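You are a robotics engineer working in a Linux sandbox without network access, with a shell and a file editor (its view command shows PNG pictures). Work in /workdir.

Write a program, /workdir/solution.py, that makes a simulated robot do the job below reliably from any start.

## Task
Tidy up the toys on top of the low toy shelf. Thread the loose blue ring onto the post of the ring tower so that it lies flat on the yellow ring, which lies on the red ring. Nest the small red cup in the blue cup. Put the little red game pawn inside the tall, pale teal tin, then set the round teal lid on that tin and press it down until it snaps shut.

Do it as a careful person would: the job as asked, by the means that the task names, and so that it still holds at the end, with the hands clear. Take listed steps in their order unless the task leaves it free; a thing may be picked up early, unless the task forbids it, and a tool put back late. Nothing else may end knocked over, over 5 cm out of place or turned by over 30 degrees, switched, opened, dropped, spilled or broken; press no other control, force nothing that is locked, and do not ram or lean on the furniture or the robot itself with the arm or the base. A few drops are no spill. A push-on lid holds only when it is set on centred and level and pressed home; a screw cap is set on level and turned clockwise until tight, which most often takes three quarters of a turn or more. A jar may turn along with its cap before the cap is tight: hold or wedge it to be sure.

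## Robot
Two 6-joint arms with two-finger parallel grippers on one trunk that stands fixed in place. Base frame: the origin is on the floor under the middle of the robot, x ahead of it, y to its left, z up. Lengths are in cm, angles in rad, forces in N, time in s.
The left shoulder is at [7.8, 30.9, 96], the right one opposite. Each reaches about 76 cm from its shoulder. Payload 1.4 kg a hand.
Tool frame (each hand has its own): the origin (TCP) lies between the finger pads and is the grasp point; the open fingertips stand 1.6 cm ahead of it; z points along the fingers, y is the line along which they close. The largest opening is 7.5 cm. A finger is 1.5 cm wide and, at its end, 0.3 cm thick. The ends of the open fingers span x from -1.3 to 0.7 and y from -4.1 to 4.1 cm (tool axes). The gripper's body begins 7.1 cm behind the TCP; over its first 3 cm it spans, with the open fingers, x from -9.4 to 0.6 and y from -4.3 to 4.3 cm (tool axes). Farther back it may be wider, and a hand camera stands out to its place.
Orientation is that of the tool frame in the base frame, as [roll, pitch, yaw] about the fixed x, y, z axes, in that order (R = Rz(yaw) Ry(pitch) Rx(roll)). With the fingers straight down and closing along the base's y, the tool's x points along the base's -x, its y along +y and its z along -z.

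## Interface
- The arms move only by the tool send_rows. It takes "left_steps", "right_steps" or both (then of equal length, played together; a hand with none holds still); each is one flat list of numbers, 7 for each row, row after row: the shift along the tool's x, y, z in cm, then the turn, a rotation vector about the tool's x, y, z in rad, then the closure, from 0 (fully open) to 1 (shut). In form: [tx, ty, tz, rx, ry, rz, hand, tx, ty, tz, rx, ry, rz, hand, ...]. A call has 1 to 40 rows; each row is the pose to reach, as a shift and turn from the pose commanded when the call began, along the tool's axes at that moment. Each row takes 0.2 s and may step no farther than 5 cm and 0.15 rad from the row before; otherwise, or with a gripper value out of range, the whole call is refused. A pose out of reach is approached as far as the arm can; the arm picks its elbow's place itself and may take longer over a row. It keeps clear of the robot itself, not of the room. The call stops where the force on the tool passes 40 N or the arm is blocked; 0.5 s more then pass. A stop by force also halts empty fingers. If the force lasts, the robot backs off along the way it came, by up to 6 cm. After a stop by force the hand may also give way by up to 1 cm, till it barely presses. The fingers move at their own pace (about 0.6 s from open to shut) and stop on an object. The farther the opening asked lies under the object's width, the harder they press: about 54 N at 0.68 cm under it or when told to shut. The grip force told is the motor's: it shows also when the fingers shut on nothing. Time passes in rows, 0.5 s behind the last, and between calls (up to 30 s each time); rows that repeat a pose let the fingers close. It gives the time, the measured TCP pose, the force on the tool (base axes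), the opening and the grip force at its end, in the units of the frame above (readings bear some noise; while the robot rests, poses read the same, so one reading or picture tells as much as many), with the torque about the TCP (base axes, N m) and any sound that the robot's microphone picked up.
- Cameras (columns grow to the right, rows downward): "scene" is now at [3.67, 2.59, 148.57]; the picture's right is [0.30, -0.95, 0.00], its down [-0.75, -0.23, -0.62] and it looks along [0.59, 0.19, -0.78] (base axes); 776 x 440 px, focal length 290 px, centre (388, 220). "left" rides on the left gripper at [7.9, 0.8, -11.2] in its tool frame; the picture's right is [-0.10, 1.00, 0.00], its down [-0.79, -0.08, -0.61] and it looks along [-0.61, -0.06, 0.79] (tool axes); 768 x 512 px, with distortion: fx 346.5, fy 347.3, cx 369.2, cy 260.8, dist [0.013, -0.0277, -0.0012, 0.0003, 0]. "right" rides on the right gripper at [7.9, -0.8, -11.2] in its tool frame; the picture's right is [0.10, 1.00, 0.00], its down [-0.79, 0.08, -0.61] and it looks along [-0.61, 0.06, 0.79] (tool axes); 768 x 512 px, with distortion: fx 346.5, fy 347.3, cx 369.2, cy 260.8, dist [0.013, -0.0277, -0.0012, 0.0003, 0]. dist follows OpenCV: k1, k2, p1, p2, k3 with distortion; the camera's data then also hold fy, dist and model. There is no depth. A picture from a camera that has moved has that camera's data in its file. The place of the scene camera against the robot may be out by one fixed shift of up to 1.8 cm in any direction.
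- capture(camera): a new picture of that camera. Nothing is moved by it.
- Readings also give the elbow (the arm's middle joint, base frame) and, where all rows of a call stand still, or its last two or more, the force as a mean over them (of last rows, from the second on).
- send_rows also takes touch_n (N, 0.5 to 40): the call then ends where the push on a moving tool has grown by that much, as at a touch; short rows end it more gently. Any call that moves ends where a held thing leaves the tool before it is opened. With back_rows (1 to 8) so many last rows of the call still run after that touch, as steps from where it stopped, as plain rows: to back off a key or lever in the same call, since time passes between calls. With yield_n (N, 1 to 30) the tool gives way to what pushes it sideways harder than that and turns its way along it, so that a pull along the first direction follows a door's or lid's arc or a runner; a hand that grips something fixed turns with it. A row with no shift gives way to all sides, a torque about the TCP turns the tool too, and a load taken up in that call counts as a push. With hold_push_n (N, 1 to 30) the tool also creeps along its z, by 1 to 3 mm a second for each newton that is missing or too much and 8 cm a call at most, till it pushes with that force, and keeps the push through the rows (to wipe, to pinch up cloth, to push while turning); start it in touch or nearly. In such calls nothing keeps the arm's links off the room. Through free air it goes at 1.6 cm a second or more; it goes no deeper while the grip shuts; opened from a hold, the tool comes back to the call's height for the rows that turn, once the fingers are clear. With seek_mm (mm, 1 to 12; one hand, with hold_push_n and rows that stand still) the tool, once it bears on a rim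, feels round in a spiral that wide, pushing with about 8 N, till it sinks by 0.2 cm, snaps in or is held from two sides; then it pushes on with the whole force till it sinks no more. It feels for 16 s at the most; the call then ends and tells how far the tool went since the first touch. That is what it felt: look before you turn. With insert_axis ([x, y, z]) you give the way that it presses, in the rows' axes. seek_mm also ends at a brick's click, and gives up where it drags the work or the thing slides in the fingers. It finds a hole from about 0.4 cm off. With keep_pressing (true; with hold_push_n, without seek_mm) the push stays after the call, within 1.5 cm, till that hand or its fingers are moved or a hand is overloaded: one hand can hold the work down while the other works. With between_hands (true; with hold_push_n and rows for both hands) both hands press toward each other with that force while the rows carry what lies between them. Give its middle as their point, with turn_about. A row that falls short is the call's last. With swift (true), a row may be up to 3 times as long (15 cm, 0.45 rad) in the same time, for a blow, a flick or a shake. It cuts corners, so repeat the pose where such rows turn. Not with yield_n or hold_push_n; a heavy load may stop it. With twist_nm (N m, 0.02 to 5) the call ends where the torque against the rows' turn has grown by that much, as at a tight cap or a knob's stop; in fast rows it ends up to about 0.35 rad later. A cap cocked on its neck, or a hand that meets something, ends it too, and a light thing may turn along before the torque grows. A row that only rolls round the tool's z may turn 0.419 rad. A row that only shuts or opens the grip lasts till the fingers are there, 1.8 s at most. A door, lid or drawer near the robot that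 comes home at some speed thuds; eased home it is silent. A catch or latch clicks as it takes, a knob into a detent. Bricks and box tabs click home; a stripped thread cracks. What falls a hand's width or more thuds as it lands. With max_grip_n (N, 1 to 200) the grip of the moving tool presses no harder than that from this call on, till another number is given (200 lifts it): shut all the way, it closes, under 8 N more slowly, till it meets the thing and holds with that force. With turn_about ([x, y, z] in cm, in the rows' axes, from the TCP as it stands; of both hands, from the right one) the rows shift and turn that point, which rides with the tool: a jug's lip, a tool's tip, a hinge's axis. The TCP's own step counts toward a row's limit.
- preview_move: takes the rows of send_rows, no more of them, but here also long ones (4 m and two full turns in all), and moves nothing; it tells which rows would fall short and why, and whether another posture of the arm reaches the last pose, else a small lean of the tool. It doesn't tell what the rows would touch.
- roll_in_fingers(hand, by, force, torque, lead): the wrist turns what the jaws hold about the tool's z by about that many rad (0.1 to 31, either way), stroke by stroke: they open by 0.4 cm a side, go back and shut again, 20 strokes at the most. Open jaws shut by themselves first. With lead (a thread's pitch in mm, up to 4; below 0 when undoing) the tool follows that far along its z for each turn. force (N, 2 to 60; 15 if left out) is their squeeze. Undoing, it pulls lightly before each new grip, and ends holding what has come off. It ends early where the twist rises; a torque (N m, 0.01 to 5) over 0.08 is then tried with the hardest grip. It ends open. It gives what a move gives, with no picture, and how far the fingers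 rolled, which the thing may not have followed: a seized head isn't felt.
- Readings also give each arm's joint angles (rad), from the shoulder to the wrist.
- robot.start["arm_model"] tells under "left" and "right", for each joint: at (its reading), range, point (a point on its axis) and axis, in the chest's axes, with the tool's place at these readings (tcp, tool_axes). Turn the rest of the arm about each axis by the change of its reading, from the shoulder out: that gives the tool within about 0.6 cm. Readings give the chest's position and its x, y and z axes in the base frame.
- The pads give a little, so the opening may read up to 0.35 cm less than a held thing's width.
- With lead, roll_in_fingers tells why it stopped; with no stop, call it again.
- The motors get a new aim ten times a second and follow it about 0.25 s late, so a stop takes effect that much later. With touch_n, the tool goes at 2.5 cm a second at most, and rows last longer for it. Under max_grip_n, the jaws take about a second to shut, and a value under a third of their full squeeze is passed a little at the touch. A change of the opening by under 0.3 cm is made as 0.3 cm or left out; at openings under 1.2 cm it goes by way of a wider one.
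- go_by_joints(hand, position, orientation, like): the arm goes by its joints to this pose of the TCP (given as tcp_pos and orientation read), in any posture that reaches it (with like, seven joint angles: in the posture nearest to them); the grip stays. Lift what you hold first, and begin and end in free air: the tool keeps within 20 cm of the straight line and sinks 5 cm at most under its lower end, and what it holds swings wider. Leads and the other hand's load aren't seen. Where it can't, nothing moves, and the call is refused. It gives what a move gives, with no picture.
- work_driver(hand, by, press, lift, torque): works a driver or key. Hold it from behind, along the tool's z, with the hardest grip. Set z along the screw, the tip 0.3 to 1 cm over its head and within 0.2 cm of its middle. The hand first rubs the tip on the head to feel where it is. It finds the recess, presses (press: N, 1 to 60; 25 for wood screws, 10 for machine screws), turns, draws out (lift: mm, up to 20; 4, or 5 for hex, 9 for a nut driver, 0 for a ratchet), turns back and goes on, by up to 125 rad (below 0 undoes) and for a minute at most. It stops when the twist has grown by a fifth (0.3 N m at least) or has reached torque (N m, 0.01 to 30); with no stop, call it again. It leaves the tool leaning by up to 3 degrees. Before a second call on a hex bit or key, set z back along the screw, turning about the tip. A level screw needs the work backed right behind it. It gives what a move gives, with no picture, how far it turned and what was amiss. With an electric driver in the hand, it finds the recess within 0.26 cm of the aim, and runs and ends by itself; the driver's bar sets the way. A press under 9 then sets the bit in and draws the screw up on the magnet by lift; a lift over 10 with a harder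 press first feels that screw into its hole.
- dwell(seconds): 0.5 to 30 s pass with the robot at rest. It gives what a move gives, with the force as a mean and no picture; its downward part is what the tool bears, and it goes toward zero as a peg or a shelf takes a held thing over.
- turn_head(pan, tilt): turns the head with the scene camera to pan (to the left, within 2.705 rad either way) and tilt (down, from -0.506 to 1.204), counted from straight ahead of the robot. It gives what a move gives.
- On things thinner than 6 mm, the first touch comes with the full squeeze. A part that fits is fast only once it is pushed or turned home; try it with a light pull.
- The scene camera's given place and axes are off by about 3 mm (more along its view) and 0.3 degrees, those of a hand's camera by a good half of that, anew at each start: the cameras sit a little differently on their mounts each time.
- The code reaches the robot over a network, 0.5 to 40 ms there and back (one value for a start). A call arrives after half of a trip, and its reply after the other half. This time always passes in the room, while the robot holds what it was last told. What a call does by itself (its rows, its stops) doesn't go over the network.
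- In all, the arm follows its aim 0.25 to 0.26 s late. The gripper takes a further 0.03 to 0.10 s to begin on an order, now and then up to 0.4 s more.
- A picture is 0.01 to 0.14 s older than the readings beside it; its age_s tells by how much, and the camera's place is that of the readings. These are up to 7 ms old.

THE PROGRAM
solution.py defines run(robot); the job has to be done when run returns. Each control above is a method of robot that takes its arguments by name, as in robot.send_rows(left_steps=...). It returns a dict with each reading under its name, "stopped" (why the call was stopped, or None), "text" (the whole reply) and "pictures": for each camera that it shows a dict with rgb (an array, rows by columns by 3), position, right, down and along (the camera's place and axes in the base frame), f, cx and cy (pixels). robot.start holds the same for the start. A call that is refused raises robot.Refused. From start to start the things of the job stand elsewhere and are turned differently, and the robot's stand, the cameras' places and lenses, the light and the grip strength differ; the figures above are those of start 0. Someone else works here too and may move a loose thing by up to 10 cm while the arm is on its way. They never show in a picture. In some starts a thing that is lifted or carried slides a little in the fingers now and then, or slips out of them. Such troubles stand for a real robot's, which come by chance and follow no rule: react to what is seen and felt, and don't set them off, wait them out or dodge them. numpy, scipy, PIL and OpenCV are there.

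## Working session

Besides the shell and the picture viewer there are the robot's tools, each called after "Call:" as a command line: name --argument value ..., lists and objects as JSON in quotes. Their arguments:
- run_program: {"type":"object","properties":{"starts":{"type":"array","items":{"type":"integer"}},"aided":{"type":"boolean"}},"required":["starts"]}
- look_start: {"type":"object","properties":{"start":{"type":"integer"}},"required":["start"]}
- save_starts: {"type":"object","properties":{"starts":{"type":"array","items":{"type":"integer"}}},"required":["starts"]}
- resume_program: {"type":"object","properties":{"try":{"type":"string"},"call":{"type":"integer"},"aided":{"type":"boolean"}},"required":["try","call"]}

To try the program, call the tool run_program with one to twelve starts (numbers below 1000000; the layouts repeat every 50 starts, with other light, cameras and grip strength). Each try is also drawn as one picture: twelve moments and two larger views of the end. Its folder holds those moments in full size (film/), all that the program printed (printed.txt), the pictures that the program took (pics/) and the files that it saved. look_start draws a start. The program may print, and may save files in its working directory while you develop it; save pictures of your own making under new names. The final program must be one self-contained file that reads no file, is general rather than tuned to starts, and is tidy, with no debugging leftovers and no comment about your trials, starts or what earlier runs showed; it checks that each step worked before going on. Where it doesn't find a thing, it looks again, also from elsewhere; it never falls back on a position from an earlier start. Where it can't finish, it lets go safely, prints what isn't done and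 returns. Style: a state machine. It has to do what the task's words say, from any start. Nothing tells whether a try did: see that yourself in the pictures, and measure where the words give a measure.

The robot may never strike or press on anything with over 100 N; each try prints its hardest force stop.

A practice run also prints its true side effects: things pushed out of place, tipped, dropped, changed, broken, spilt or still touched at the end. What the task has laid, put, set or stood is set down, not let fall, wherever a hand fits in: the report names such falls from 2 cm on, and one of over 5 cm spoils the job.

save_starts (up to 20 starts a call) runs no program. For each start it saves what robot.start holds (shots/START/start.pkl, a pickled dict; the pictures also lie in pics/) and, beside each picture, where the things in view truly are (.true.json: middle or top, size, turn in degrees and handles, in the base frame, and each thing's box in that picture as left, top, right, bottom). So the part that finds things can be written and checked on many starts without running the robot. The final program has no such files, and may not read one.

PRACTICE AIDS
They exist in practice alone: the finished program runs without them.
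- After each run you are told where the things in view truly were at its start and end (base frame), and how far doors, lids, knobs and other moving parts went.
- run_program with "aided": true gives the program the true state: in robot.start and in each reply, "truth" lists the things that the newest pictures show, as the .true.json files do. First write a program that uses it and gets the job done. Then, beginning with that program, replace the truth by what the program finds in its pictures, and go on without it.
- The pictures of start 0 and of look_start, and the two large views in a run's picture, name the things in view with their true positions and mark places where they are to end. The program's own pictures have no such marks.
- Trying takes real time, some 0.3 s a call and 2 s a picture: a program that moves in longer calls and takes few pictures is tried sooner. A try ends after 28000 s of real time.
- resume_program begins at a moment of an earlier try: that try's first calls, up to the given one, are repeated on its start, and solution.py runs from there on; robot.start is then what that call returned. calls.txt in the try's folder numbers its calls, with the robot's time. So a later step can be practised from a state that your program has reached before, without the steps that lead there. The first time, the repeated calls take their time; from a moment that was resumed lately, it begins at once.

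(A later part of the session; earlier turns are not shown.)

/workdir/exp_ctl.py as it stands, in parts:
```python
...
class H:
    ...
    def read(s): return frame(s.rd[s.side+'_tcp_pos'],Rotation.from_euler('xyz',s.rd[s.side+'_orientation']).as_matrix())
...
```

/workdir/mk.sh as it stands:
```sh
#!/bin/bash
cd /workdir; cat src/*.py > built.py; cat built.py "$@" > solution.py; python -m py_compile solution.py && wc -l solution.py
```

```bash
cd /workdir && cat hooks.py summ.py && ./mk.sh hooks.py
```

```text
# ---- development hooks
import pickle, sys
np.set_printoptions(precision=2, suppress=True, linewidth=200)
_NAMES={('tower ring',6.4):'ring',('ring tower',11.0):'tower',('stacking cup',5.2):'red cup',('stacking cup',6.0):'blue cup',('game pawn',2.6):'pawn',('tea caddy',10.0):'tin',('tea caddy lid',10.4):'lid'}
_LOG=open('log.txt','w'); _DATA=[]; _CALLS=[]; _T=[0.0]; _TRUTH={}; _LAST={}
def _log(*a): print('%6.1f'%_T[0],*a,file=_LOG,flush=True)
class _Robot:
    def __init__(s,r): s._r=r; s.start=r.start; s.Refused=r.Refused
    def __getattr__(s,n):
        f=getattr(s._r,n)
        def call(**k):
            rep=f(**k); _T[0]=rep.get('t',_T[0]); _LAST['rep']=rep
            _CALLS.append((n,k,{a:b for a,b in rep.items() if a not in('pictures','truth')},_LAST.get('aim')))
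            if rep.get('pictures'): _LAST['pic']=list(rep['pictures'].values())[0]
            for t in rep.get('truth') or []:
                nm=_NAMES.get((t['name'],t['size'][0]))
                if nm and 'centre' in t: _TRUTH[nm]=np.r_[t['centre'][:2],t['foot_top_z'][0],t['tilt']]
            extra={a:b for a,b in rep.items() if 'sound' in a or 'heard' in a}
            if rep.get('stopped') or extra: _log('   !',n,rep.get('stopped'),extra)
            return rep
        return call
def _wrap(cls,name,after):
    f=getattr(cls,name)
    def g(self,*a,**k):
        try: r=f(self,*a,**k)
        except Exception as e:
            after(self,a,k,e); raise
        after(self,a,k,r); return r
    setattr(cls,name,g)
def _after_look(s,a,k,r):
    h=s.hand; fit,things,view=_LAST['fit']; n=len(_DATA)
    if s.grip is not None: things=things[:-1]+[Thing(s.job.thing,view.pose@inverse(h.mount)@s.grip)]
    _DATA.append(dict(t=_T[0],pic={**_LAST['pic'],'rgb':cv2.imencode('.jpg',np.asarray(_LAST['pic']['rgb']),[1,97])[1]},cam=view.pose,things=[(t.name,t.pose,[(p.look,p.profile) for p in t.parts]) for t in things],loose=[t.name for t in things if t.is_loose],back=s.shelf.back,tool=h.pose,opening=h.reading('gripper_width'),truth=dict(_TRUTH),mount=h.mount,gain=s.shelf.gains[h.side],job=s.job and s.job.thing,held=s.grip is not None))
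    _log('  look',n,h.side,'d',fit.change[:3],np.degrees(fit.change[3:]).round(1),' '.join('%s:%d/%d'%(n,m.confirmed,m.expected) for n,m in fit.matches.items() if m.expected))
    if s.job:
        j=s.job; tg=s.shelf.things.get(j.target); th=Thing(j.thing,h.pose@s.grip) if s.grip is not None else s.shelf.things.get(j.thing)
        if th and tg:
            _log('       rel',th.place-tg.place,'lean',np.degrees(th.axis[:2]).round(1),'T%.0f'%np.degrees(th.tilt),'L'*th.is_loose,'grip',(inverse(h.pose)@th.pose)[:3,3],'true',_TRUTH[j.thing]-_TRUTH[j.target] if j.thing in _TRUTH and j.target in _TRUTH else '')
def _after_fit(s,a,k,r):
    if not isinstance(r,Exception):
        if s.hand.has_looked or _LAST.get('fitpic') is not a[0] or r[0].confirmed>_LAST['fit'][0].confirmed:
            import copy; _LAST['fit']=(r[0],r[1],copy.copy(a[0])); _LAST['fitpic']=a[0]
_wrap(Tidier,'look',_after_look); _wrap(Tidier,'fit_hand_view',_after_fit)
_wrap(Tidier,'look_from_head',lambda s,a,k,r:_log('  head',' '.join('%s%s%s%s'%(n,t.place[:2].round(1).tolist(),'T%.0f'%np.degrees(t.tilt) if t.tilt>0.1 else '','L%.1f'%(t.place[2]-70) if t.is_loose else '') for n,t in s.shelf.things.items())))
_wrap(Hand,'slide_to',lambda s,a,k,r:_log('    slide miss',change_to(s.pose,a[0])[:3],np.degrees(change_to(s.pose,a[0])[3:]).round(1),'F',s.reading('ft_force'),'w',s.reading('gripper_width')))
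_wrap(Hand,'swing_to',lambda s,a,k,r:_log('    swing',s.side,s.pose[:3,3],'miss',change_to(s.pose,s.pose_at(a[0]))[:3],'w',s.reading('gripper_width')))
_wrap(Hand,'set_fingers',lambda s,a,k,r:_log('    fingers',a,s.reading('gripper_width'),s.reading('grasp_force')))
def _after_state(nm):
    def f(s,a,k,r):
        _log(nm.upper(),'->',r)
        if nm=='plan' and r is State.REACH: p=s.plan_made; _log('  plan',s.job.thing,p.hand.side,'tilt %.0f head %.0f merit %.1f'%(np.degrees(p.tilt),np.degrees(p.heading),p.merit))
        if nm=='carry' and s.stance and s.stance.hold is not None: _log('  stance merit %.1f head %.0f height %.1f'%(s.stance.merit,np.degrees(s.stance.heading),s.stance.height))
    return f
for _s in State:
    if _s is not State.DONE: _wrap(Tidier,_s.name.lower(),_after_state(_s.name.lower()))
_run=run
def run(robot):
    try: _run(_Robot(robot))
    finally: pickle.dump(_DATA,open('data.pkl','wb')); pickle.dump(_CALLS,open('calls.pkl','wb'))

_wrap(Hand,'push_down',lambda s,a,k,r:_log('    push',a,s.pose[:3,3],'F',s.reading('ft_force'),s.sounds))

def _true(s,tag):
    s.robot.capture(camera=s.hand.side); j=s.job; d=_TRUTH[j.thing]-_TRUTH[j.target]; h=s.stance.heading; c,n=np.cos(h),np.sin(h)
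    _log('    @',tag,'along %.2f across %.2f z %.1f tilt %.0f'%(d[0]*c+d[1]*n,-d[0]*n+d[1]*c,d[2],d[3]),'target',_TRUTH[j.target],s.hand.sounds)
_ph=Tidier.press
def _press(s):
    if _TRUTH: _true(s,'set')
    return _ph(s)
Tidier.press=_press

_send=Hand.send
def _send2(s,poses,**k):
    _LAST['aim']=(s.side,s.aim,poses[-1],s.arm.joints(poses[-1]),s.joints); return _send(s,poses,**k)
Hand.send=_send2

_run2=run
def run(robot):
    try: _run2(robot)
    finally:
        if robot.start.get('truth'):
            r=_Robot(robot); _TRUTH.clear(); r.capture(camera='scene'); o=[]
            for j in JOBS:
                if j.thing in _TRUTH and j.target in _TRUTH:
                    d=_TRUTH[j.thing]-_TRUTH[j.target]; o.append('%s %.1f z%.1f t%.0f'%(j.thing,length(d[:2]),d[2],_TRUTH[j.thing][3]))
                else: o.append(j.thing+(' unseen' if j.thing not in _TRUTH else ' at %s'%_TRUTH[j.thing]))
            _log('END',' | '.join(o))
import sys,glob,re,pickle,numpy as np
np.set_printoptions(precision=1,suppress=True,linewidth=200)
for pat in sys.argv[1:]:
  for d in sorted(glob.glob(f'runs/{pat}*'),key=lambda x:(x.split('_')[0],int(x.split('start')[1]))):
    L=open(d+'/log.txt').read().split('\n'); o=[]; looks=0
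    for l in L:
        m=re.match(r'\s*([\d.]+) (\s*)(.*)',l)
        if not m: continue
        t,ind,x=m.groups()
        if x.startswith('look'): looks+=1
        if x.startswith('plan'): w=x.split(); o.append('['+w[1][:4]+' '+w[-7][0]+w[-5]+']')
        elif x.startswith('!'): o.append('!'+t+x[1:].replace('send_rows','').replace('None','').replace("{'heard':",'').replace('{}','')[:70])
        elif x.startswith("END"): o.append("\n      "+x)
        elif not ind and '-> State.' not in x: o.append('<'+t+' '+x[:90]+'>')
        elif x.startswith('CARRY -> State.CARRY') or x.startswith('REACH -> State.CHOOSE') or x.startswith('LOWER -> State.CARRY') or x.startswith('SEAT -> State.CARRY') or x.startswith('SET_DOWN') or x.startswith('SEARCH') or x.startswith('INSPECT') or x.startswith("LIFT_OFF") or x.startswith('GIVE'): o.append('~'+t+x[:5])
    P=open(d+'/printed.txt').read()
    print(d[5:],'done',P.count('Done:'),'looks',looks,' '.join(o), P[-400:] if 'Traceback' in P else '')
1858 solution.py
```

Call:
run_program --starts '[101,108,115,130,104,111,119,122,126,133,137,139]' --aided true

```text
start 101: the program ran to its end; ended at 239 s after 152 calls; force stops 0; side effects: none; picture: runs/041_start101/film.png
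truly, at the start (base frame, cm): tower ring middle [41.6, 8.7, 70.9], turned 64.0 degrees; tower ring middle [56.7, 17.0, 74.3], turned 180.0 degrees; stacking cup middle [62.2, 1.4, 72.0], turned 92.0 degrees; stacking cup top [41.7, -5.9, 70.5], turned -99.0 degrees; game pawn middle [45.1, -13.4, 72.1], turned 121.0 degrees; tea caddy middle [63.7, -9.6, 76.4], turned -76.0 degrees; leafy plant middle [50.3, 49.8, 85.2], turned 180.0 degrees; stacking cup middle [41.7, -5.9, 72.1], turned -99.0 degrees; tea caddy lid middle [59.7, -27.0, 71.7], turned 180.0 degrees
truly, at the end (base frame, cm): tower ring middle [56.5, 17.1, 76.1], turned 88.0 degrees; tower ring middle [56.7, 17.0, 74.3], turned 180.0 degrees; stacking cup middle [41.7, -5.9, 72.9], turned 91.0 degrees; stacking cup top [41.7, -5.9, 70.5], turned -100.0 degrees; game pawn middle [67.0, -9.1, 72.5], turned 112.0 degrees; tea caddy middle [63.9, -9.4, 76.4], turned -79.0 degrees; leafy plant middle [50.3, 49.8, 85.2], turned 180.0 degrees
Done: thread the blue ring onto the post
Done: nest the red cup in the blue cup
Done: put the pawn in the tin
Done: press the lid onto the tin

start 108: the program ran to its end; ended at 232 s after 149 calls; force stops 0; side effects: none; picture: runs/041_start108/film.png
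truly, at the start (base frame, cm): tower ring middle [39.1, 22.0, 70.9], turned -60.0 degrees; tower ring middle [50.7, 22.0, 74.3], turned 180.0 degrees; stacking cup middle [51.8, 7.6, 72.0], turned 157.0 degrees; stacking cup top [40.6, -14.8, 70.5], turned 38.0 degrees; game pawn middle [38.6, -25.3, 72.1], turned 27.0 degrees; tea caddy middle [58.4, -3.8, 76.4], turned -102.0 degrees; leafy plant middle [45.3, 54.8, 85.2], turned 180.0 degrees; stacking cup middle [40.6, -14.8, 72.1], turned 38.0 degrees; tea caddy lid middle [53.7, -22.0, 71.7], turned 180.0 degrees; tower ring middle [50.7, 22.0, 72.5], turned 180.0 degrees; ring tower middle [50.7, 22.0, 76.0], turned 180.0 degrees
truly, at the end (base frame, cm): tower ring middle [50.6, 22.0, 76.1], turned -57.0 degrees; tower ring middle [50.7, 22.0, 74.3], turned 180.0 degrees; stacking cup middle [40.4, -14.7, 73.3], turned 131.0 degrees; stacking cup top [40.4, -14.7, 70.5], turned 38.0 degrees; game pawn middle [60.3, -2.9, 72.5], turned 44.0 degrees; tea caddy middle [58.4, -3.8, 76.4], turned -103.0 degrees; leafy plant middle [45.3, 54.8, 85.2], turned 180.0 degrees
Done: thread the blue ring onto the post
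Done: nest the red cup in the blue cup
Done: put the pawn in the tin
Done: press the lid onto the tin

start 115: the program ran to its end; ended at 230 s after 139 calls; force stops 0; side effects: none; picture: runs/041_start115/film.png
truly, at the start (base frame, cm): tower ring middle [45.5, 3.1, 70.9], turned 63.0 degrees; tower ring middle [51.2, 17.0, 74.3], turned 180.0 degrees; stacking cup middle [58.9, 1.2, 72.0], turned 144.0 degrees; stacking cup top [36.0, 1.4, 70.5], turned -102.0 degrees; game pawn middle [44.0, -6.4, 72.1], turned 37.0 degrees; tea caddy middle [55.5, -9.4, 76.4], turned -174.0 degrees; stacking cup middle [36.0, 1.4, 72.1], turned -102.0 degrees; tower ring middle [51.2, 17.0, 72.5], turned 180.0 degrees; tea caddy lid middle [54.2, -27.0, 71.7], turned 180.0 degrees; ring tower middle [51.2, 17.0, 76.0], turned 180.0 degrees
truly, at the end (base frame, cm): tower ring middle [51.2, 17.0, 76.1], turned 69.0 degrees; tower ring middle [51.2, 17.0, 74.3], turned 180.0 degrees; stacking cup middle [36.1, 1.2, 72.9], turned 133.0 degrees; stacking cup top [36.1, 1.2, 70.5], turned -103.0 degrees; game pawn middle [57.8, -9.3, 72.5], turned -23.0 degrees; tea caddy middle [55.6, -9.4, 76.4], turned -174.0 degrees; leafy plant middle [45.3, 49.8, 85.2], turned 180.0 degrees
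Done: thread the blue ring onto the post
Done: nest the red cup in the blue cup
Done: put the pawn in the tin
Done: press the lid onto the tin

start 130: the program ran to its end; ended at 245 s after 155 calls; force stops 0; side effects: none; picture: runs/041_start130/film.png
truly, at the start (base frame, cm): tower ring middle [36.6, 12.9, 70.9], turned -100.0 degrees; tower ring middle [46.2, 27.0, 74.3], turned 180.0 degrees; stacking cup middle [54.7, 7.8, 72.0], turned -31.0 degrees; stacking cup top [36.1, 1.1, 70.5], turned 24.0 degrees; game pawn middle [39.8, -14.6, 72.1], turned -155.0 degrees; tea caddy middle [53.3, -4.0, 76.4], turned 113.0 degrees; stacking cup middle [36.1, 1.1, 72.1], turned 24.0 degrees; tower ring middle [46.2, 27.0, 72.5], turned 180.0 degrees; tea caddy lid middle [49.2, -17.0, 71.7], turned 180.0 degrees; ring tower middle [46.2, 27.0, 76.0], turned 180.0 degrees
truly, at the end (base frame, cm): tower ring middle [45.9, 27.0, 76.1], turned -76.0 degrees; tower ring middle [46.2, 27.0, 74.3], turned 180.0 degrees; stacking cup middle [36.0, 1.1, 73.1], turned -36.0 degrees; stacking cup top [36.0, 1.2, 70.5], turned 23.0 degrees; game pawn middle [55.0, -3.7, 72.5], turned -147.0 degrees; tea caddy middle [53.4, -3.9, 76.4], turned 113.0 degrees; leafy plant middle [45.3, 59.8, 85.2], turned 180.0 degrees; tower ring middle [46.2, 27.0, 72.5], turned 180.0 degrees; ring tower middle [46.2, 27.0, 76.0], turned 180.0 degrees
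REACH: the pawn does not show where it should be
Done: thread the blue ring onto the post
Done: nest the red cup in the blue cup
Done: put the pawn in the tin
Done: press the lid onto the tin

start 104: the program ran to its end; ended at 237 s after 151 calls; force stops 0; side effects: none; picture: runs/041_start104/film.png
truly, at the start (base frame, cm): tower ring middle [41.2, 20.3, 70.9], turned -114.0 degrees; tower ring middle [53.0, 19.0, 74.3], turned 180.0 degrees; stacking cup middle [47.3, 3.2, 72.0], turned 8.0 degrees; stacking cup top [57.1, 1.7, 70.5], turned -96.0 degrees; game pawn middle [41.9, -6.8, 72.1], turned -91.0 degrees; tea caddy middle [59.2, -9.1, 76.4], turned -84.0 degrees; leafy plant middle [50.3, 54.8, 85.2], turned 180.0 degrees; tea caddy lid middle [56.0, -25.0, 71.7], turned 180.0 degrees; stacking cup middle [57.1, 1.7, 72.1], turned -96.0 degrees
truly, at the end (base frame, cm): tower ring middle [53.0, 19.0, 76.1], turned -112.0 degrees; tower ring middle [53.0, 19.0, 74.3], turned 180.0 degrees; stacking cup middle [57.0, 1.8, 72.9], turned 4.0 degrees; stacking cup top [57.0, 1.8, 70.5], turned -97.0 degrees; game pawn middle [60.5, -8.5, 72.5], turned -107.0 degrees; tea caddy middle [59.3, -9.1, 76.4], turned -85.0 degrees; leafy plant middle [50.3, 54.8, 85.2], turned 180.0 degrees
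REACH: the pawn does not show where it should be
Done: thread the blue ring onto the post
Done: nest the red cup in the blue cup
Done: put the pawn in the tin
Done: press the lid onto the tin

start 111: the program ran to its end; ended at 234 s after 148 calls; force stops 0; side effects: none; picture: runs/041_start111/film.png
truly, at the start (base frame, cm): tower ring middle [53.8, 7.6, 70.9], turned 70.0 degrees; tower ring middle [53.0, 19.2, 74.3], turned -180.0 degrees; stacking cup middle [65.0, 6.5, 72.0], turned 142.0 degrees; stacking cup top [43.7, -6.4, 70.5], turned 156.0 degrees; game pawn middle [40.6, -25.5, 72.1], turned -155.0 degrees; tea caddy middle [59.9, -9.2, 76.4], turned 148.0 degrees; leafy plant middle [50.3, 54.8, 85.2], turned 180.0 degrees; stacking cup middle [43.7, -6.4, 72.1], turned 156.0 degrees
truly, at the end (base frame, cm): tower ring middle [53.0, 19.3, 76.1], turned 107.0 degrees; tower ring middle [53.0, 19.2, 74.3], turned 180.0 degrees; stacking cup middle [43.6, -6.3, 73.3], turned 113.0 degrees; stacking cup top [43.6, -6.3, 70.5], turned 156.0 degrees; game pawn middle [61.8, -8.4, 72.5], turned -143.0 degrees; tea caddy middle [59.9, -9.2, 76.4], turned 148.0 degrees; leafy plant middle [50.3, 54.8, 85.2], turned 180.0 degrees
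Done: thread the blue ring onto the post
Done: nest the red cup in the blue cup
Done: put the pawn in the tin
Done: press the lid onto the tin

start 119: the program ran to its end; ended at 233 s after 146 calls; force stops 0; side effects: none; picture: runs/041_start119/film.png
truly, at the start (base frame, cm): tower ring middle [49.6, 18.1, 70.9], turned -81.0 degrees; tower ring middle [62.4, 27.0, 74.3], turned -180.0 degrees; stacking cup middle [66.3, 6.9, 72.0], turned 16.0 degrees; stacking cup top [51.6, 8.5, 70.5], turned 8.0 degrees; game pawn middle [44.8, -13.3, 72.1], turned 29.0 degrees; tea caddy middle [68.4, -3.0, 76.4], turned -180.0 degrees; leafy plant middle [55.3, 59.8, 85.2], turned 180.0 degrees; stacking cup middle [51.6, 8.5, 72.1], turned 8.0 degrees
truly, at the end (base frame, cm): tower ring middle [62.2, 27.0, 76.1], turned -69.0 degrees; tower ring middle [62.4, 27.0, 74.3], turned 180.0 degrees; stacking cup middle [51.6, 8.5, 72.9], turned 41.0 degrees; stacking cup top [51.6, 8.5, 70.5], turned 7.0 degrees; game pawn middle [71.9, -1.3, 72.5], turned 22.0 degrees; tea caddy middle [69.2, -2.6, 76.4], turned -179.0 degrees
Done: thread the blue ring onto the post
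Done: nest the red cup in the blue cup
Done: put the pawn in the tin
Done: press the lid onto the tin

start 122: the program ran to its end; ended at 227 s after 139 calls; force stops 0; side effects: none; picture: runs/041_start122/film.png
truly, at the start (base frame, cm): tower ring middle [37.9, 11.9, 70.9], turned 70.0 degrees; tower ring middle [48.0, 24.8, 74.3], turned 180.0 degrees; stacking cup middle [49.1, 11.0, 72.0], turned 129.0 degrees; stacking cup top [44.8, -6.7, 70.5], turned -138.0 degrees; game pawn middle [34.3, 2.0, 72.1], turned -120.0 degrees; tea caddy middle [56.4, -3.8, 76.4], turned 98.0 degrees; stacking cup middle [44.8, -6.7, 72.1], turned -138.0 degrees; tower ring middle [48.0, 24.8, 72.5], turned 180.0 degrees; ring tower middle [48.0, 24.8, 76.0], turned 180.0 degrees; tea caddy lid middle [51.0, -19.2, 71.7], turned 180.0 degrees
truly, at the end (base frame, cm): tower ring middle [47.8, 24.8, 76.1], turned 93.0 degrees; tower ring middle [48.0, 24.8, 74.3], turned 180.0 degrees; stacking cup middle [44.7, -6.8, 73.2], turned 116.0 degrees; stacking cup top [44.7, -6.8, 70.5], turned -138.0 degrees; tea caddy middle [56.6, -3.6, 76.4], turned 97.0 degrees; leafy plant middle [45.3, 59.8, 85.2], turned 180.0 degrees; tower ring middle [48.0, 24.8, 72.5], turned 180.0 degrees; ring tower middle [48.0, 24.8, 76.0], turned 180.0 degrees
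Done: thread the blue ring onto the post
Done: nest the red cup in the blue cup
Done: put the pawn in the tin
Done: press the lid onto the tin

start 126: the program ran to its end; ended at 231 s after 143 calls; force stops 0; side effects: none; picture: runs/041_start126/film.png
truly, at the start (base frame, cm): tower ring middle [37.7, -0.7, 70.9], turned 40.0 degrees; tower ring middle [52.3, 22.0, 74.3], turned 180.0 degrees; stacking cup middle [55.6, 8.5, 72.0], turned -52.0 degrees; stacking cup top [48.2, -5.7, 70.5], turned 13.0 degrees; game pawn middle [36.6, -14.2, 72.1], turned -155.0 degrees; tea caddy middle [58.3, -8.0, 76.4], turned 180.0 degrees; stacking cup middle [48.2, -5.7, 72.1], turned 13.0 degrees; tea caddy lid middle [55.3, -22.0, 71.7], turned 180.0 degrees; tower ring middle [52.3, 22.0, 72.5], turned 180.0 degrees; ring tower middle [52.3, 22.0, 76.0], turned 180.0 degrees
truly, at the end (base frame, cm): tower ring middle [52.1, 22.1, 76.1], turned 74.0 degrees; tower ring middle [52.3, 22.0, 74.3], turned 180.0 degrees; stacking cup middle [48.2, -5.7, 72.9], turned -67.0 degrees; stacking cup top [48.2, -5.7, 70.5], turned 12.0 degrees; game pawn middle [60.7, -8.2, 72.5], turned -176.0 degrees; tea caddy middle [58.4, -8.0, 76.4], turned -180.0 degrees; leafy plant middle [45.3, 54.8, 85.2], turned 180.0 degrees
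Done: thread the blue ring onto the post
Done: nest the red cup in the blue cup
Done: put the pawn in the tin
Done: press the lid onto the tin

start 133: the program ran to its end; ended at 231 s after 146 calls; force stops 0; side effects: none; picture: runs/041_start133/film.png
truly, at the start (base frame, cm): tower ring middle [46.6, 5.7, 70.9], turned 173.0 degrees; tower ring middle [58.0, 19.5, 74.3], turned 180.0 degrees; stacking cup middle [59.7, 3.8, 72.0], turned 87.0 degrees; stacking cup top [52.3, -5.3, 70.5], turned -118.0 degrees; game pawn middle [45.6, -21.6, 72.1], turned -46.0 degrees; tea caddy middle [66.8, -8.6, 76.4], turned -176.0 degrees; stacking cup middle [52.3, -5.3, 72.1], turned -118.0 degrees; tower ring middle [58.0, 19.5, 72.5], turned 180.0 degrees; tea caddy lid middle [61.0, -24.5, 71.7], turned 180.0 degrees
truly, at the end (base frame, cm): tower ring middle [58.0, 19.6, 76.1], turned -168.0 degrees; tower ring middle [58.0, 19.5, 74.3], turned -180.0 degrees; stacking cup middle [52.3, -5.3, 72.9], turned 73.0 degrees; stacking cup top [52.3, -5.3, 70.5], turned -118.0 degrees; game pawn middle [69.0, -7.8, 72.5], turned -40.0 degrees; tea caddy middle [67.1, -8.5, 76.4], turned -177.0 degrees
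Done: thread the blue ring onto the post
Done: nest the red cup in the blue cup
Done: put the pawn in the tin
Done: press the lid onto the tin

start 137: the program ran to its end; ended at 223 s after 142 calls; force stops 0; side effects: none; picture: runs/041_start137/film.png
truly, at the start (base frame, cm): tower ring middle [42.6, 18.5, 70.9], turned -47.0 degrees; tower ring middle [55.9, 27.0, 74.3], turned -180.0 degrees; stacking cup middle [63.3, 9.4, 72.0], turned 103.0 degrees; stacking cup top [50.6, 9.1, 70.5], turned -78.0 degrees; game pawn middle [42.8, -20.0, 72.1], turned -107.0 degrees; tea caddy middle [64.0, -3.1, 76.4], turned -81.0 degrees; stacking cup middle [50.6, 9.1, 72.1], turned -78.0 degrees; tower ring middle [55.9, 27.0, 72.5], turned -180.0 degrees; ring tower middle [55.9, 27.0, 76.0], turned -180.0 degrees
truly, at the end (base frame, cm): tower ring middle [55.7, 26.9, 76.1], turned -36.0 degrees; tower ring middle [55.9, 27.0, 74.3], turned -180.0 degrees; stacking cup middle [50.4, 9.1, 72.9], turned 112.0 degrees; stacking cup top [50.4, 9.1, 70.5], turned -79.0 degrees; game pawn middle [66.9, -1.8, 72.5], turned -98.0 degrees; tea caddy middle [64.2, -2.9, 76.4], turned -83.0 degrees; leafy plant middle [50.3, 59.8, 85.2], turned 180.0 degrees
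Done: thread the blue ring onto the post
Done: nest the red cup in the blue cup
Done: put the pawn in the tin
Done: press the lid onto the tin

start 139: the program ran to its end; ended at 223 s after 142 calls; force stops 0; side effects: none; picture: runs/041_start139/film.png
truly, at the start (base frame, cm): tower ring middle [49.2, 22.4, 70.9], turned -97.0 degrees; tower ring middle [62.8, 27.0, 74.3], turned -180.0 degrees; stacking cup middle [68.8, 7.4, 72.0], turned -152.0 degrees; stacking cup top [55.3, 2.1, 70.5], turned -20.0 degrees; game pawn middle [49.2, -14.5, 72.1], turned -146.0 degrees; tea caddy middle [67.1, -4.0, 76.4], turned 70.0 degrees; leafy plant middle [55.3, 59.8, 85.2], turned 180.0 degrees; stacking cup middle [55.3, 2.1, 72.1], turned -20.0 degrees
truly, at the end (base frame, cm): tower ring middle [62.6, 27.1, 76.1], turned -91.0 degrees; tower ring middle [62.8, 27.0, 74.3], turned -180.0 degrees; stacking cup middle [55.3, 2.1, 72.9], turned -144.0 degrees; stacking cup top [55.3, 2.1, 70.5], turned -20.0 degrees; game pawn middle [70.4, -2.4, 72.5], turned -138.0 degrees; tea caddy middle [67.6, -3.8, 76.4], turned 70.0 degrees
Done: thread the blue ring onto the post
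Done: nest the red cup in the blue cup
Done: put the pawn in the tin
Done: press the lid onto the tin
```

```bash
cd /workdir && python summ.py 041 && tail -25 runs/041_start130/printed.txt && ls runs/041_start130 runs/041_start130/film
```

```text
041_start101 done 4 looks 48 [ring l34] [red l50] [pawn r22] [lid r46] !223.4    'snap'} 
      END ring at [56.5 17.1 75.2  0. ] | red cup at [41.7 -5.9 70.9  0. ] | pawn 3.1 z0.4 t0 | lid unseen 
041_start104 done 4 looks 46 [ring l34] [red l38] [pawn r22] <136.1 REACH -> the pawn does not show where it should be> [pawn r34] [lid r42] !222.8    'snap'} 
      END ring at [53.  19.  75.2  0. ] | red cup at [57.   1.8 70.9  0. ] | pawn 1.3 z0.4 t0 | lid unseen 
041_start108 done 4 looks 47 [ring l34] [red l34] [pawn r18] [lid r46] !217.7    'snap'} 
      END ring at [50.6 22.  75.2  0. ] | red cup at [ 40.4 -14.7  71.2   0. ] | pawn 2.1 z0.4 t0 | lid unseen 
041_start111 done 4 looks 47 [ring l34] [red l50] ~93.9REACH [red l22] [pawn r22] [lid r38] !218.7    'snap'} 
      END ring at [53.  19.3 75.2  0. ] | red cup at [43.6 -6.3 71.2  0. ] | pawn 2.1 z0.4 t0 | lid unseen 
041_start115 done 4 looks 43 [ring l34] [red l58] [pawn r22] [lid r34] !216.7    'snap'} 
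      END ring at [51.2 17.  75.2  0. ] | red cup at [36.1  1.2 70.9  0. ] | pawn 2.2 z0.4 t0 | lid unseen 
041_start119 done 4 looks 46 [ring l38] [red l54] [pawn r30] [lid r54] !217.4  stopped in row 6 (right hand): the arm was blocked; the commanded po 
      END ring at [62.2 27.  75.2  0. ] | red cup at [51.6  8.5 70.9  0. ] | pawn 3.0 z0.4 t0 | lid unseen 
041_start122 done 4 looks 43 [ring l34] [red r38] [pawn r22] [lid r42] !213.0    'snap'} 
      END ring 0.2 z5.2 t0 | red cup at [44.7 -6.8 71.1  0. ] | pawn unseen | lid unseen 
041_start126 done 4 looks 45 [ring l34] [red l38] [pawn r22] [lid r46] !217.1    'snap'} 
      END ring at [52.1 22.1 75.2  0. ] | red cup at [48.2 -5.7 70.9  0. ] | pawn 2.3 z0.4 t0 | lid unseen 
041_start130 done 4 looks 47 [ring l34] [red l54] [pawn r22] <144.5 REACH -> the pawn does not show where it should be> [pawn r34] [lid r38] !231.3    'snap'} 
      END ring 0.3 z5.2 t0 | red cup at [36.   1.1 71.1  0. ] | pawn 1.6 z0.4 t0 | lid unseen 
041_start133 done 4 looks 46 [ring l34] [red l38] [pawn r34] [lid r50] !215.4    'snap'} 
      END ring at [58.  19.6 75.2  0. ] | red cup at [52.3 -5.3 70.8  0. ] | pawn 2.0 z0.4 t0 | lid unseen 
041_start137 done 4 looks 45 [ring l34] [red l54] [pawn r34] [lid r50] !208.3    'snap'} 
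      END ring at [55.7 26.9 75.2  0. ] | red cup at [50.4  9.1 70.9  0. ] | pawn 2.9 z0.4 t0 | lid unseen 
041_start139 done 4 looks 45 [ring l38] [red l54] [pawn r22] [lid r50] !208.1    'snap'} 
      END ring at [62.6 27.1 75.2  0. ] | red cup at [55.3  2.1 70.9  0. ] | pawn 3.1 z0.4 t0 | lid unseen 
REACH: the pawn does not show where it should be
Done: thread the blue ring onto the post
Done: nest the red cup in the blue cup
Done: put the pawn in the tin
Done: press the lid onto the tin
runs/041_start130:
calls.pkl
calls.txt
data.pkl
film
film.png
log.txt
pics
printed.txt
solution.py

runs/041_start130/film:
00_0s.png
01_17s.png
02_43s.png
03_67s.png
04_84s.png
05_104s.png
06_124s.png
07_141s.png
08_165s.png
09_203s.png
10_244s.png
11_245s.png
```

View /workdir/runs/041_start119/film.png

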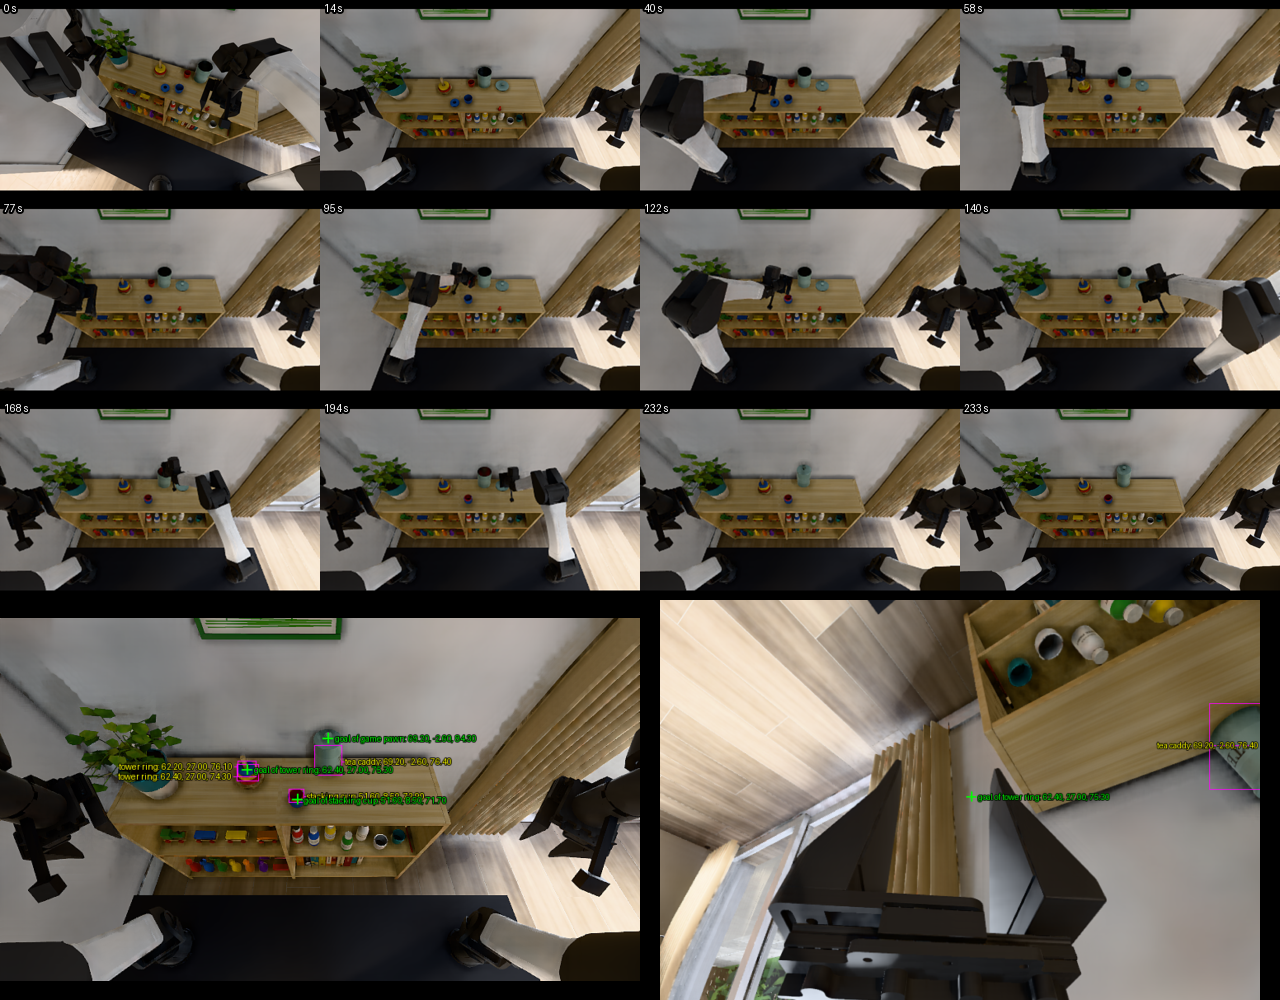

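```bash
cd /workdir && sed -n '/PLAN -> State.REACH/,$p' runs/041_start119/log.txt | tail -50; grep -n "pawn" runs/041_start130/log.txt | sed -n '1,200p' | tail -40
```

```text
 192.0     swing right [ 62.46 -18.07  79.06] miss [-0.08 -0.01 -0.26] w 4.9
 192.0   look 37 right d [0.04 0.12 0.08] [ 0.  -0.2  0. ] tin:73/84 lid:70/75
 192.0        rel [ -3.06 -13.94   0.04] lean [-0.3  0.1] T0  grip [ 5.18 -0.08  8.43] true [ -3. -14.   0.   0.]
 194.3     slide miss [-0.01  0.06 -0.28] [0.2 0.2 0. ] F [-4.3, -1.7, 2.4] w 4.9
 194.3   look 38 right d [ 0.03 -0.02 -0.05] [-0.1  0.3 -0. ] tin:62/70 lid:100/124
 194.3        rel [ -3.05 -13.96   0.06] lean [-0.4  0.1] T0  grip [ 2.96 -0.02  4.49] true [ -3. -14.   0.   0.]
 195.9     slide miss [-0.12  0.   -0.01] [0.1 0.3 0. ] F [-3.5, -1.0, 2.2] w 4.9
 195.9   look 39 right d [ 0.03 -0.01 -0.01] [-0.1  0.2  0. ] tin:60/66 lid:89/124
 195.9        rel [ -3.07 -13.95   0.08] lean [-0.4 -0. ] T0  grip [1.89 0.01 2.23] true [ -3. -14.   0.   0.]
 195.9 REACH -> State.GRASP
 197.5     fingers (0, 45) 2.4 44.6
 199.6     slide miss [-0.14 -0.08 -0.24] [-0.2  0.7 -0.1] F [5.0, -0.2, -3.5] w 2.4
 199.6   look 40 right d [-0.03  0.01 -0.13] [-0.  0.  0.] tin:67/74
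 199.6        rel [ -4.72 -14.31   3.32] lean [0.2 0.2] T0  grip [2.12 0.01 2.09] true [ -4.6 -14.4   3.1   1. ]
 199.6 GRASP -> State.CARRY
 202.3     swing right [ 64.02 -17.78  88.51] miss [-0.17 -0.12 -0.39] w 2.4
 202.3   look 41 right d [-0.03 -0.    0.03] [ 0.2 -0.2  0. ] tin:113/138
 202.3        rel [ -5.03 -14.38  15.65] lean [ 0.9 -0. ] T1  grip [2.11 0.06 2.09] true [ -4.8 -14.4  15.4   2. ]
 205.3     swing right [65.44 -4.93 92.77] miss [-0.27 -0.14 -0.81] w 2.4
 205.3   look 42 right d [-0.01 -0.07  0.06] [-0.2 -0.1 -0.1] tin:81/93 tower:76/89
 205.3        rel [-3.56 -1.76 19.95] lean [0.8 0. ] T1  grip [2.11 0.05 2.09] true [-3.3 -1.7 19.6  2. ]
 208.0     swing right [68.73 -3.66 88.86] miss [-0.16 -0.16 -0.79] w 2.4
 208.0   look 43 right d [ 0.04  0.08 -0.1 ] [-0.   0.2  0. ] tin:91/99 tower:31/39
 208.0        rel [-0.17 -0.31 15.85] lean [1.1 0.2] T1  grip [2.13 0.01 2.1 ] true [ 0.  -0.2 15.5  2. ]
 208.0 CARRY -> State.SEAT
 208.0   stance merit 0.6 head 23 height 12.8
 209.6     slide miss [-0.22 -0.1  -0.65] [-0.6  0.9 -0.1] F [6.3, 1.7, 0.3] w 2.4
 209.6   look 44 right d [-0.   -0.    0.03] [ 0.1  0.  -0. ] tin:81/85 tower:32/40
 209.6        rel [-0.27 -0.12 14.97] lean [1.  0.6] T1  grip [ 2.13 -0.    2.11] true [-0.1  0.  14.6  2. ]
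 211.7     slide miss [0.06 0.03 0.43] [ 0.1 -0.4 -0.2] F [-1.4, 0.2, 2.5] w 2.4
 211.7 SEAT -> State.PRESS
 211.7     @ set along 0.09 across -0.04 z 12.9 tilt 0 target [68.5 -2.9 70.   1. ] 
 213.5     push (6,) [69.01 -3.31 85.65] F [-2.2, -1.5, 6.5] 
 215.2     push (11,) [69.1  -3.23 85.44] F [-0.9, -0.5, 12.3] 
 217.4    ! send_rows stopped in row 6 (right hand): the arm was blocked; the commanded pose is now the measured one {'heard': 'snap'}
 218.2     push (15,) [69.59 -3.17 85.87] F [10.2, 4.1, 0.1] snap
 219.9     push (2,) [69.59 -3.16 85.73] F [3.0, 1.1, 2.8] snap
 219.9 PRESS -> State.RELEASE
 221.0     fingers (4.859999999999999,) 4.9 0.0
 222.8     slide miss [-0.02  0.03 -0.01] [-0.1  0.1 -0. ] F [-0.3, -0.1, -2.3] w 4.9
 224.9     slide miss [-0.08 -0.09 -0.03] [-0.1  0.1  0. ] F [7.2, 3.0, 0.3] w 4.9
 224.9   look 45 right d [-0.19 -0.    0.02] [ 0.   0.1 -0.1] tin:0/6 tower:28/35 lid:57/68
 224.9        rel [ 0.48  0.15 12.87] lean [-1.3 -0.7] T1 L grip [6.02 0.   7.01] true [ 0.   0.  12.8  0. ]
 224.9 RELEASE -> State.CHECK
 224.9 CHECK -> State.SURVEY
 232.3     swing right [ 21.96 -40.27 104.06] miss [-0.18  0.03 -0.05] w 4.9
 233.4   head plant[60.3, 61.0] tin[69.3, -3.2] tower[63.2, 26.9] blue cup[52.3, 8.4]
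 233.4 SURVEY -> State.CHOOSE
 233.4 CHOOSE -> State.DONE
 233.4 END ring at [62.2 27.  75.2  0. ] | red cup at [51.6  8.5 70.9  0. ] | pawn 3.0 z0.4 t0 | lid unseen
5:  17.3   head plant[51.3, 60.7] tin[54.9, -4.6] ring[37.7, 12.8] pawn[40.9, -15.4] tower[47.5, 27.2] lid[50.8, -18.0] blue cup[37.2, 0.8] red cup[56.2, 7.4]
7:  22.2   look 0 left d [ 1.08  0.03 -0.11] [ 0.9  1.4 -1.6] tin:67/82 ring:71/73 pawn:35/37 tower:137/155 lid:23/25 blue cup:41/48 red cup:26/32
10:  31.9   look 1 right d [ 1.17 -0.4   0.12] [-4.2 -3.1 -0. ] tin:123/136 ring:56/57 pawn:28/30 tower:75/88 lid:64/68 blue cup:49/51 red cup:17/21
18:  43.4   look 2 left d [ 0.14  0.1  -0.15] [ 0.5  0.1 -0.1] tin:89/110 ring:70/71 pawn:36/39 tower:137/156 lid:41/44 blue cup:61/71 red cup:34/42
21:  45.2   look 3 left d [-0.03 -0.03  0.15] [ 0.1 -0.  -0. ] tin:37/41 ring:115/119 pawn:37/40 tower:192/210 lid:18/20 blue cup:60/66 red cup:38/43
24:  47.5   look 4 left d [0.09 0.01 0.09] [0.  0.1 0.1] tin:20/31 ring:123/128 pawn:30/33 tower:117/133 lid:3/4 blue cup:47/55 red cup:37/42
27:  49.3   look 5 left d [ 0.06 -0.02  0.03] [-0.1  0.   0. ] tin:15/24 ring:122/128 pawn:10/18 tower:49/72 blue cup:41/47 red cup:36/38
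32:  52.9   look 6 left d [-0.   -0.04 -0.1 ] [-0.  -0.  -0.1] tin:25/31 pawn:31/35 tower:125/137 lid:8/12 blue cup:56/67 red cup:25/28
36:  55.5   look 7 left d [-0.11  0.06  0.01] [-0.1  0.  -0.1] tin:74/81 pawn:37/39 tower:128/146 lid:48/52 blue cup:61/73 red cup:20/24
66:  83.7   head plant[51.3, 60.7] tin[54.4, -4.4] pawn[41.2, -15.0] tower[47.4, 26.7] lid[50.6, -17.5] blue cup[37.3, 0.6] red cup[55.9, 7.5]
73:  90.9   look 13 left d [-0.05  0.06 -0.17] [0.1 0.1 0. ] tin:115/157 pawn:11/12 lid:61/65 red cup:35/42
91: 103.8   look 18 left d [-0.07  0.08  0.17] [-0.2 -0.3  0. ] tin:99/125 pawn:26/27 lid:61/66
94: 107.1   look 19 left d [-0.02  0.   -0.17] [ 0.2 -0.1  0. ] tin:104/119 pawn:30/32 lid:62/68
97: 109.3   look 20 left d [ 0.18 -0.05 -0.07] [-0.1 -0.2 -0.1] tin:56/71 pawn:40/43 lid:22/31 blue cup:45/48
102: 111.1   look 21 left d [ 0.    0.03 -0.02] [ 0. -0.  0.] tin:47/64 pawn:40/44 lid:10/14 blue cup:50/54
106: 114.8   look 22 left d [-0.07 -0.01 -0.05] [ 0.1 -0.  -0.1] tin:45/64 pawn:39/42 lid:11/14 blue cup:50/54
110: 118.2   look 23 left d [-0.07  0.15  0.06] [ 0.2 -0.2  0.1] tin:52/60 pawn:38/41 lid:5/8 blue cup:65/75
116: 123.0   look 24 left d [ 0.05 -0.1   0.13] [0.1 0.2 0. ] tin:70/91 pawn:40/43 lid:53/60 blue cup:18/21 red cup:41/43
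122: 132.0   head plant[51.3, 60.7] tin[54.8, -4.5] pawn[41.2, -15.1] tower[47.4, 26.7] lid[50.7, -17.5] blue cup[37.1, 0.7]
126: 132.0   plan pawn right tilt 22 head 23 merit 6.5
129: 140.8   look 25 right d [ 0.07  0.12 -0.28] [-0.2  0.1 -0.3] tin:92/101 pawn:37/41 tower:99/126 lid:84/87 blue cup:77/105
132: 142.5   look 26 right d [ 0.07  0.09 -0.01] [-0.  -0.1  0.1] tin:34/38 pawn:47/51 tower:111/138 lid:84/87 blue cup:87/126
135: 144.5   look 27 right d [-0.    0.    0.11] [-0.   0.1 -0. ] tin:23/25 pawn:8/11 tower:117/143 lid:75/81 blue cup:97/133
136: 144.5 REACH -> the pawn does not show where it should be
141: 156.3   head plant[51.3, 60.7] tin[54.6, -4.5] tower[47.5, 26.6] lid[50.6, -17.5] blue cup[37.2, 0.5] pawn[44.1, -5.8]
145: 156.3   plan pawn right tilt 34 head 20 merit 6.3
148: 164.8   look 28 right d [-0.   -0.15 -0.08] [-0.4 -0.  -0.1] tin:124/142 tower:122/156 lid:47/49 blue cup:43/53 pawn:30/34
151: 166.5   look 29 right d [-0.03  0.12 -0.01] [0.1 0.1 0.2] tin:80/114 tower:124/159 lid:95/101 blue cup:93/141 pawn:55/58
154: 168.7   look 30 right d [ 0.01 -0.13 -0.17] [-0.1 -0.1 -0.1] tin:36/51 tower:137/172 lid:91/97 blue cup:121/169 pawn:64/67
157: 170.6   look 31 right d [-0.02  0.04  0.03] [-0.   0.2  0. ] tin:29/39 tower:138/179 lid:80/86 blue cup:103/145 pawn:72/76
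244: 245.2 END ring 0.3 z5.2 t0 | red cup at [36.   1.1 71.1  0. ] | pawn 1.6 z0.4 t0 | lid unseen
```

```bash
cd /workdir && cp -r src src_v7 && ./mk.sh && awk 'length>100{c++} length>110{d++} END{print c,d}' solution.py; awk 'length>110{print FILENAME":"FNR": "length}' src/*.py; python -m pyflakes solution.py 2>&1 | head; python - <<'E'
import ast,re,collections
s=open('solution.py').read()
t=ast.parse(s)
names=collections.Counter(re.findall(r'[A-Za-z_]\w*',s))
for n in ast.walk(t):
    if isinstance(n,(ast.FunctionDef,ast.ClassDef)) and names[n.name]<2: print('unused',n.name)
    if isinstance(n,ast.Name) and isinstance(n.ctx,ast.Store) and names[n.id]<2: print('unused var',n.id)
    if isinstance(n,ast.Attribute) and isinstance(n.ctx,ast.Store) and names[n.attr]<2: print('unused attr',n.attr)
print(re.findall(r'\n\n\n\n+',s).__len__())
E
grep -n "#" solution.py | grep -v -- "----" 
```

```text
1769 solution.py
71 12
src/b_tasks.py:42: 114
src/b_tasks.py:57: 111
src/d_shelf.py:160: 118
src/g_plan.py:125: 115
src/g_plan.py:163: 115
src/g_plan.py:174: 119
src/g_plan.py:184: 114
src/g_plan.py:209: 114
src/h_tidier.py:119: 111
src/h_tidier.py:378: 117
src/h_tidier.py:380: 114
src/h_tidier.py:471: 112
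python3.13: No module named pyflakes
unused survey
unused choose
unused inspect
unused grasp
unused lift_off
unused release
unused check
unused recover
unused set_down
unused give_up
2
116:# The angles from the vertical at which a toy's axis comes to rest when it has fallen over.
693:# Cuts through a finger in the tool frame: z, least x, greatest x, thickness.
696:# Edges of an open finger that its camera sees, as lines through points in the tool frame.
723:# Balls (x, y, z, radius) in the tool frame that take in the gripper's body and its camera.
730:# How far ahead and how high the part of the trunk reaches that is in the hands' way.
810:STIFFNESS = np.array([8000, 8000, 8000, 2000, 1000, 1000])  # N cm / rad
811:FRICTION_LAG = np.array([0.004, 0.015, 0.007, 0.009, 0.003, 0.003])  # at a reach of 50 cm
```

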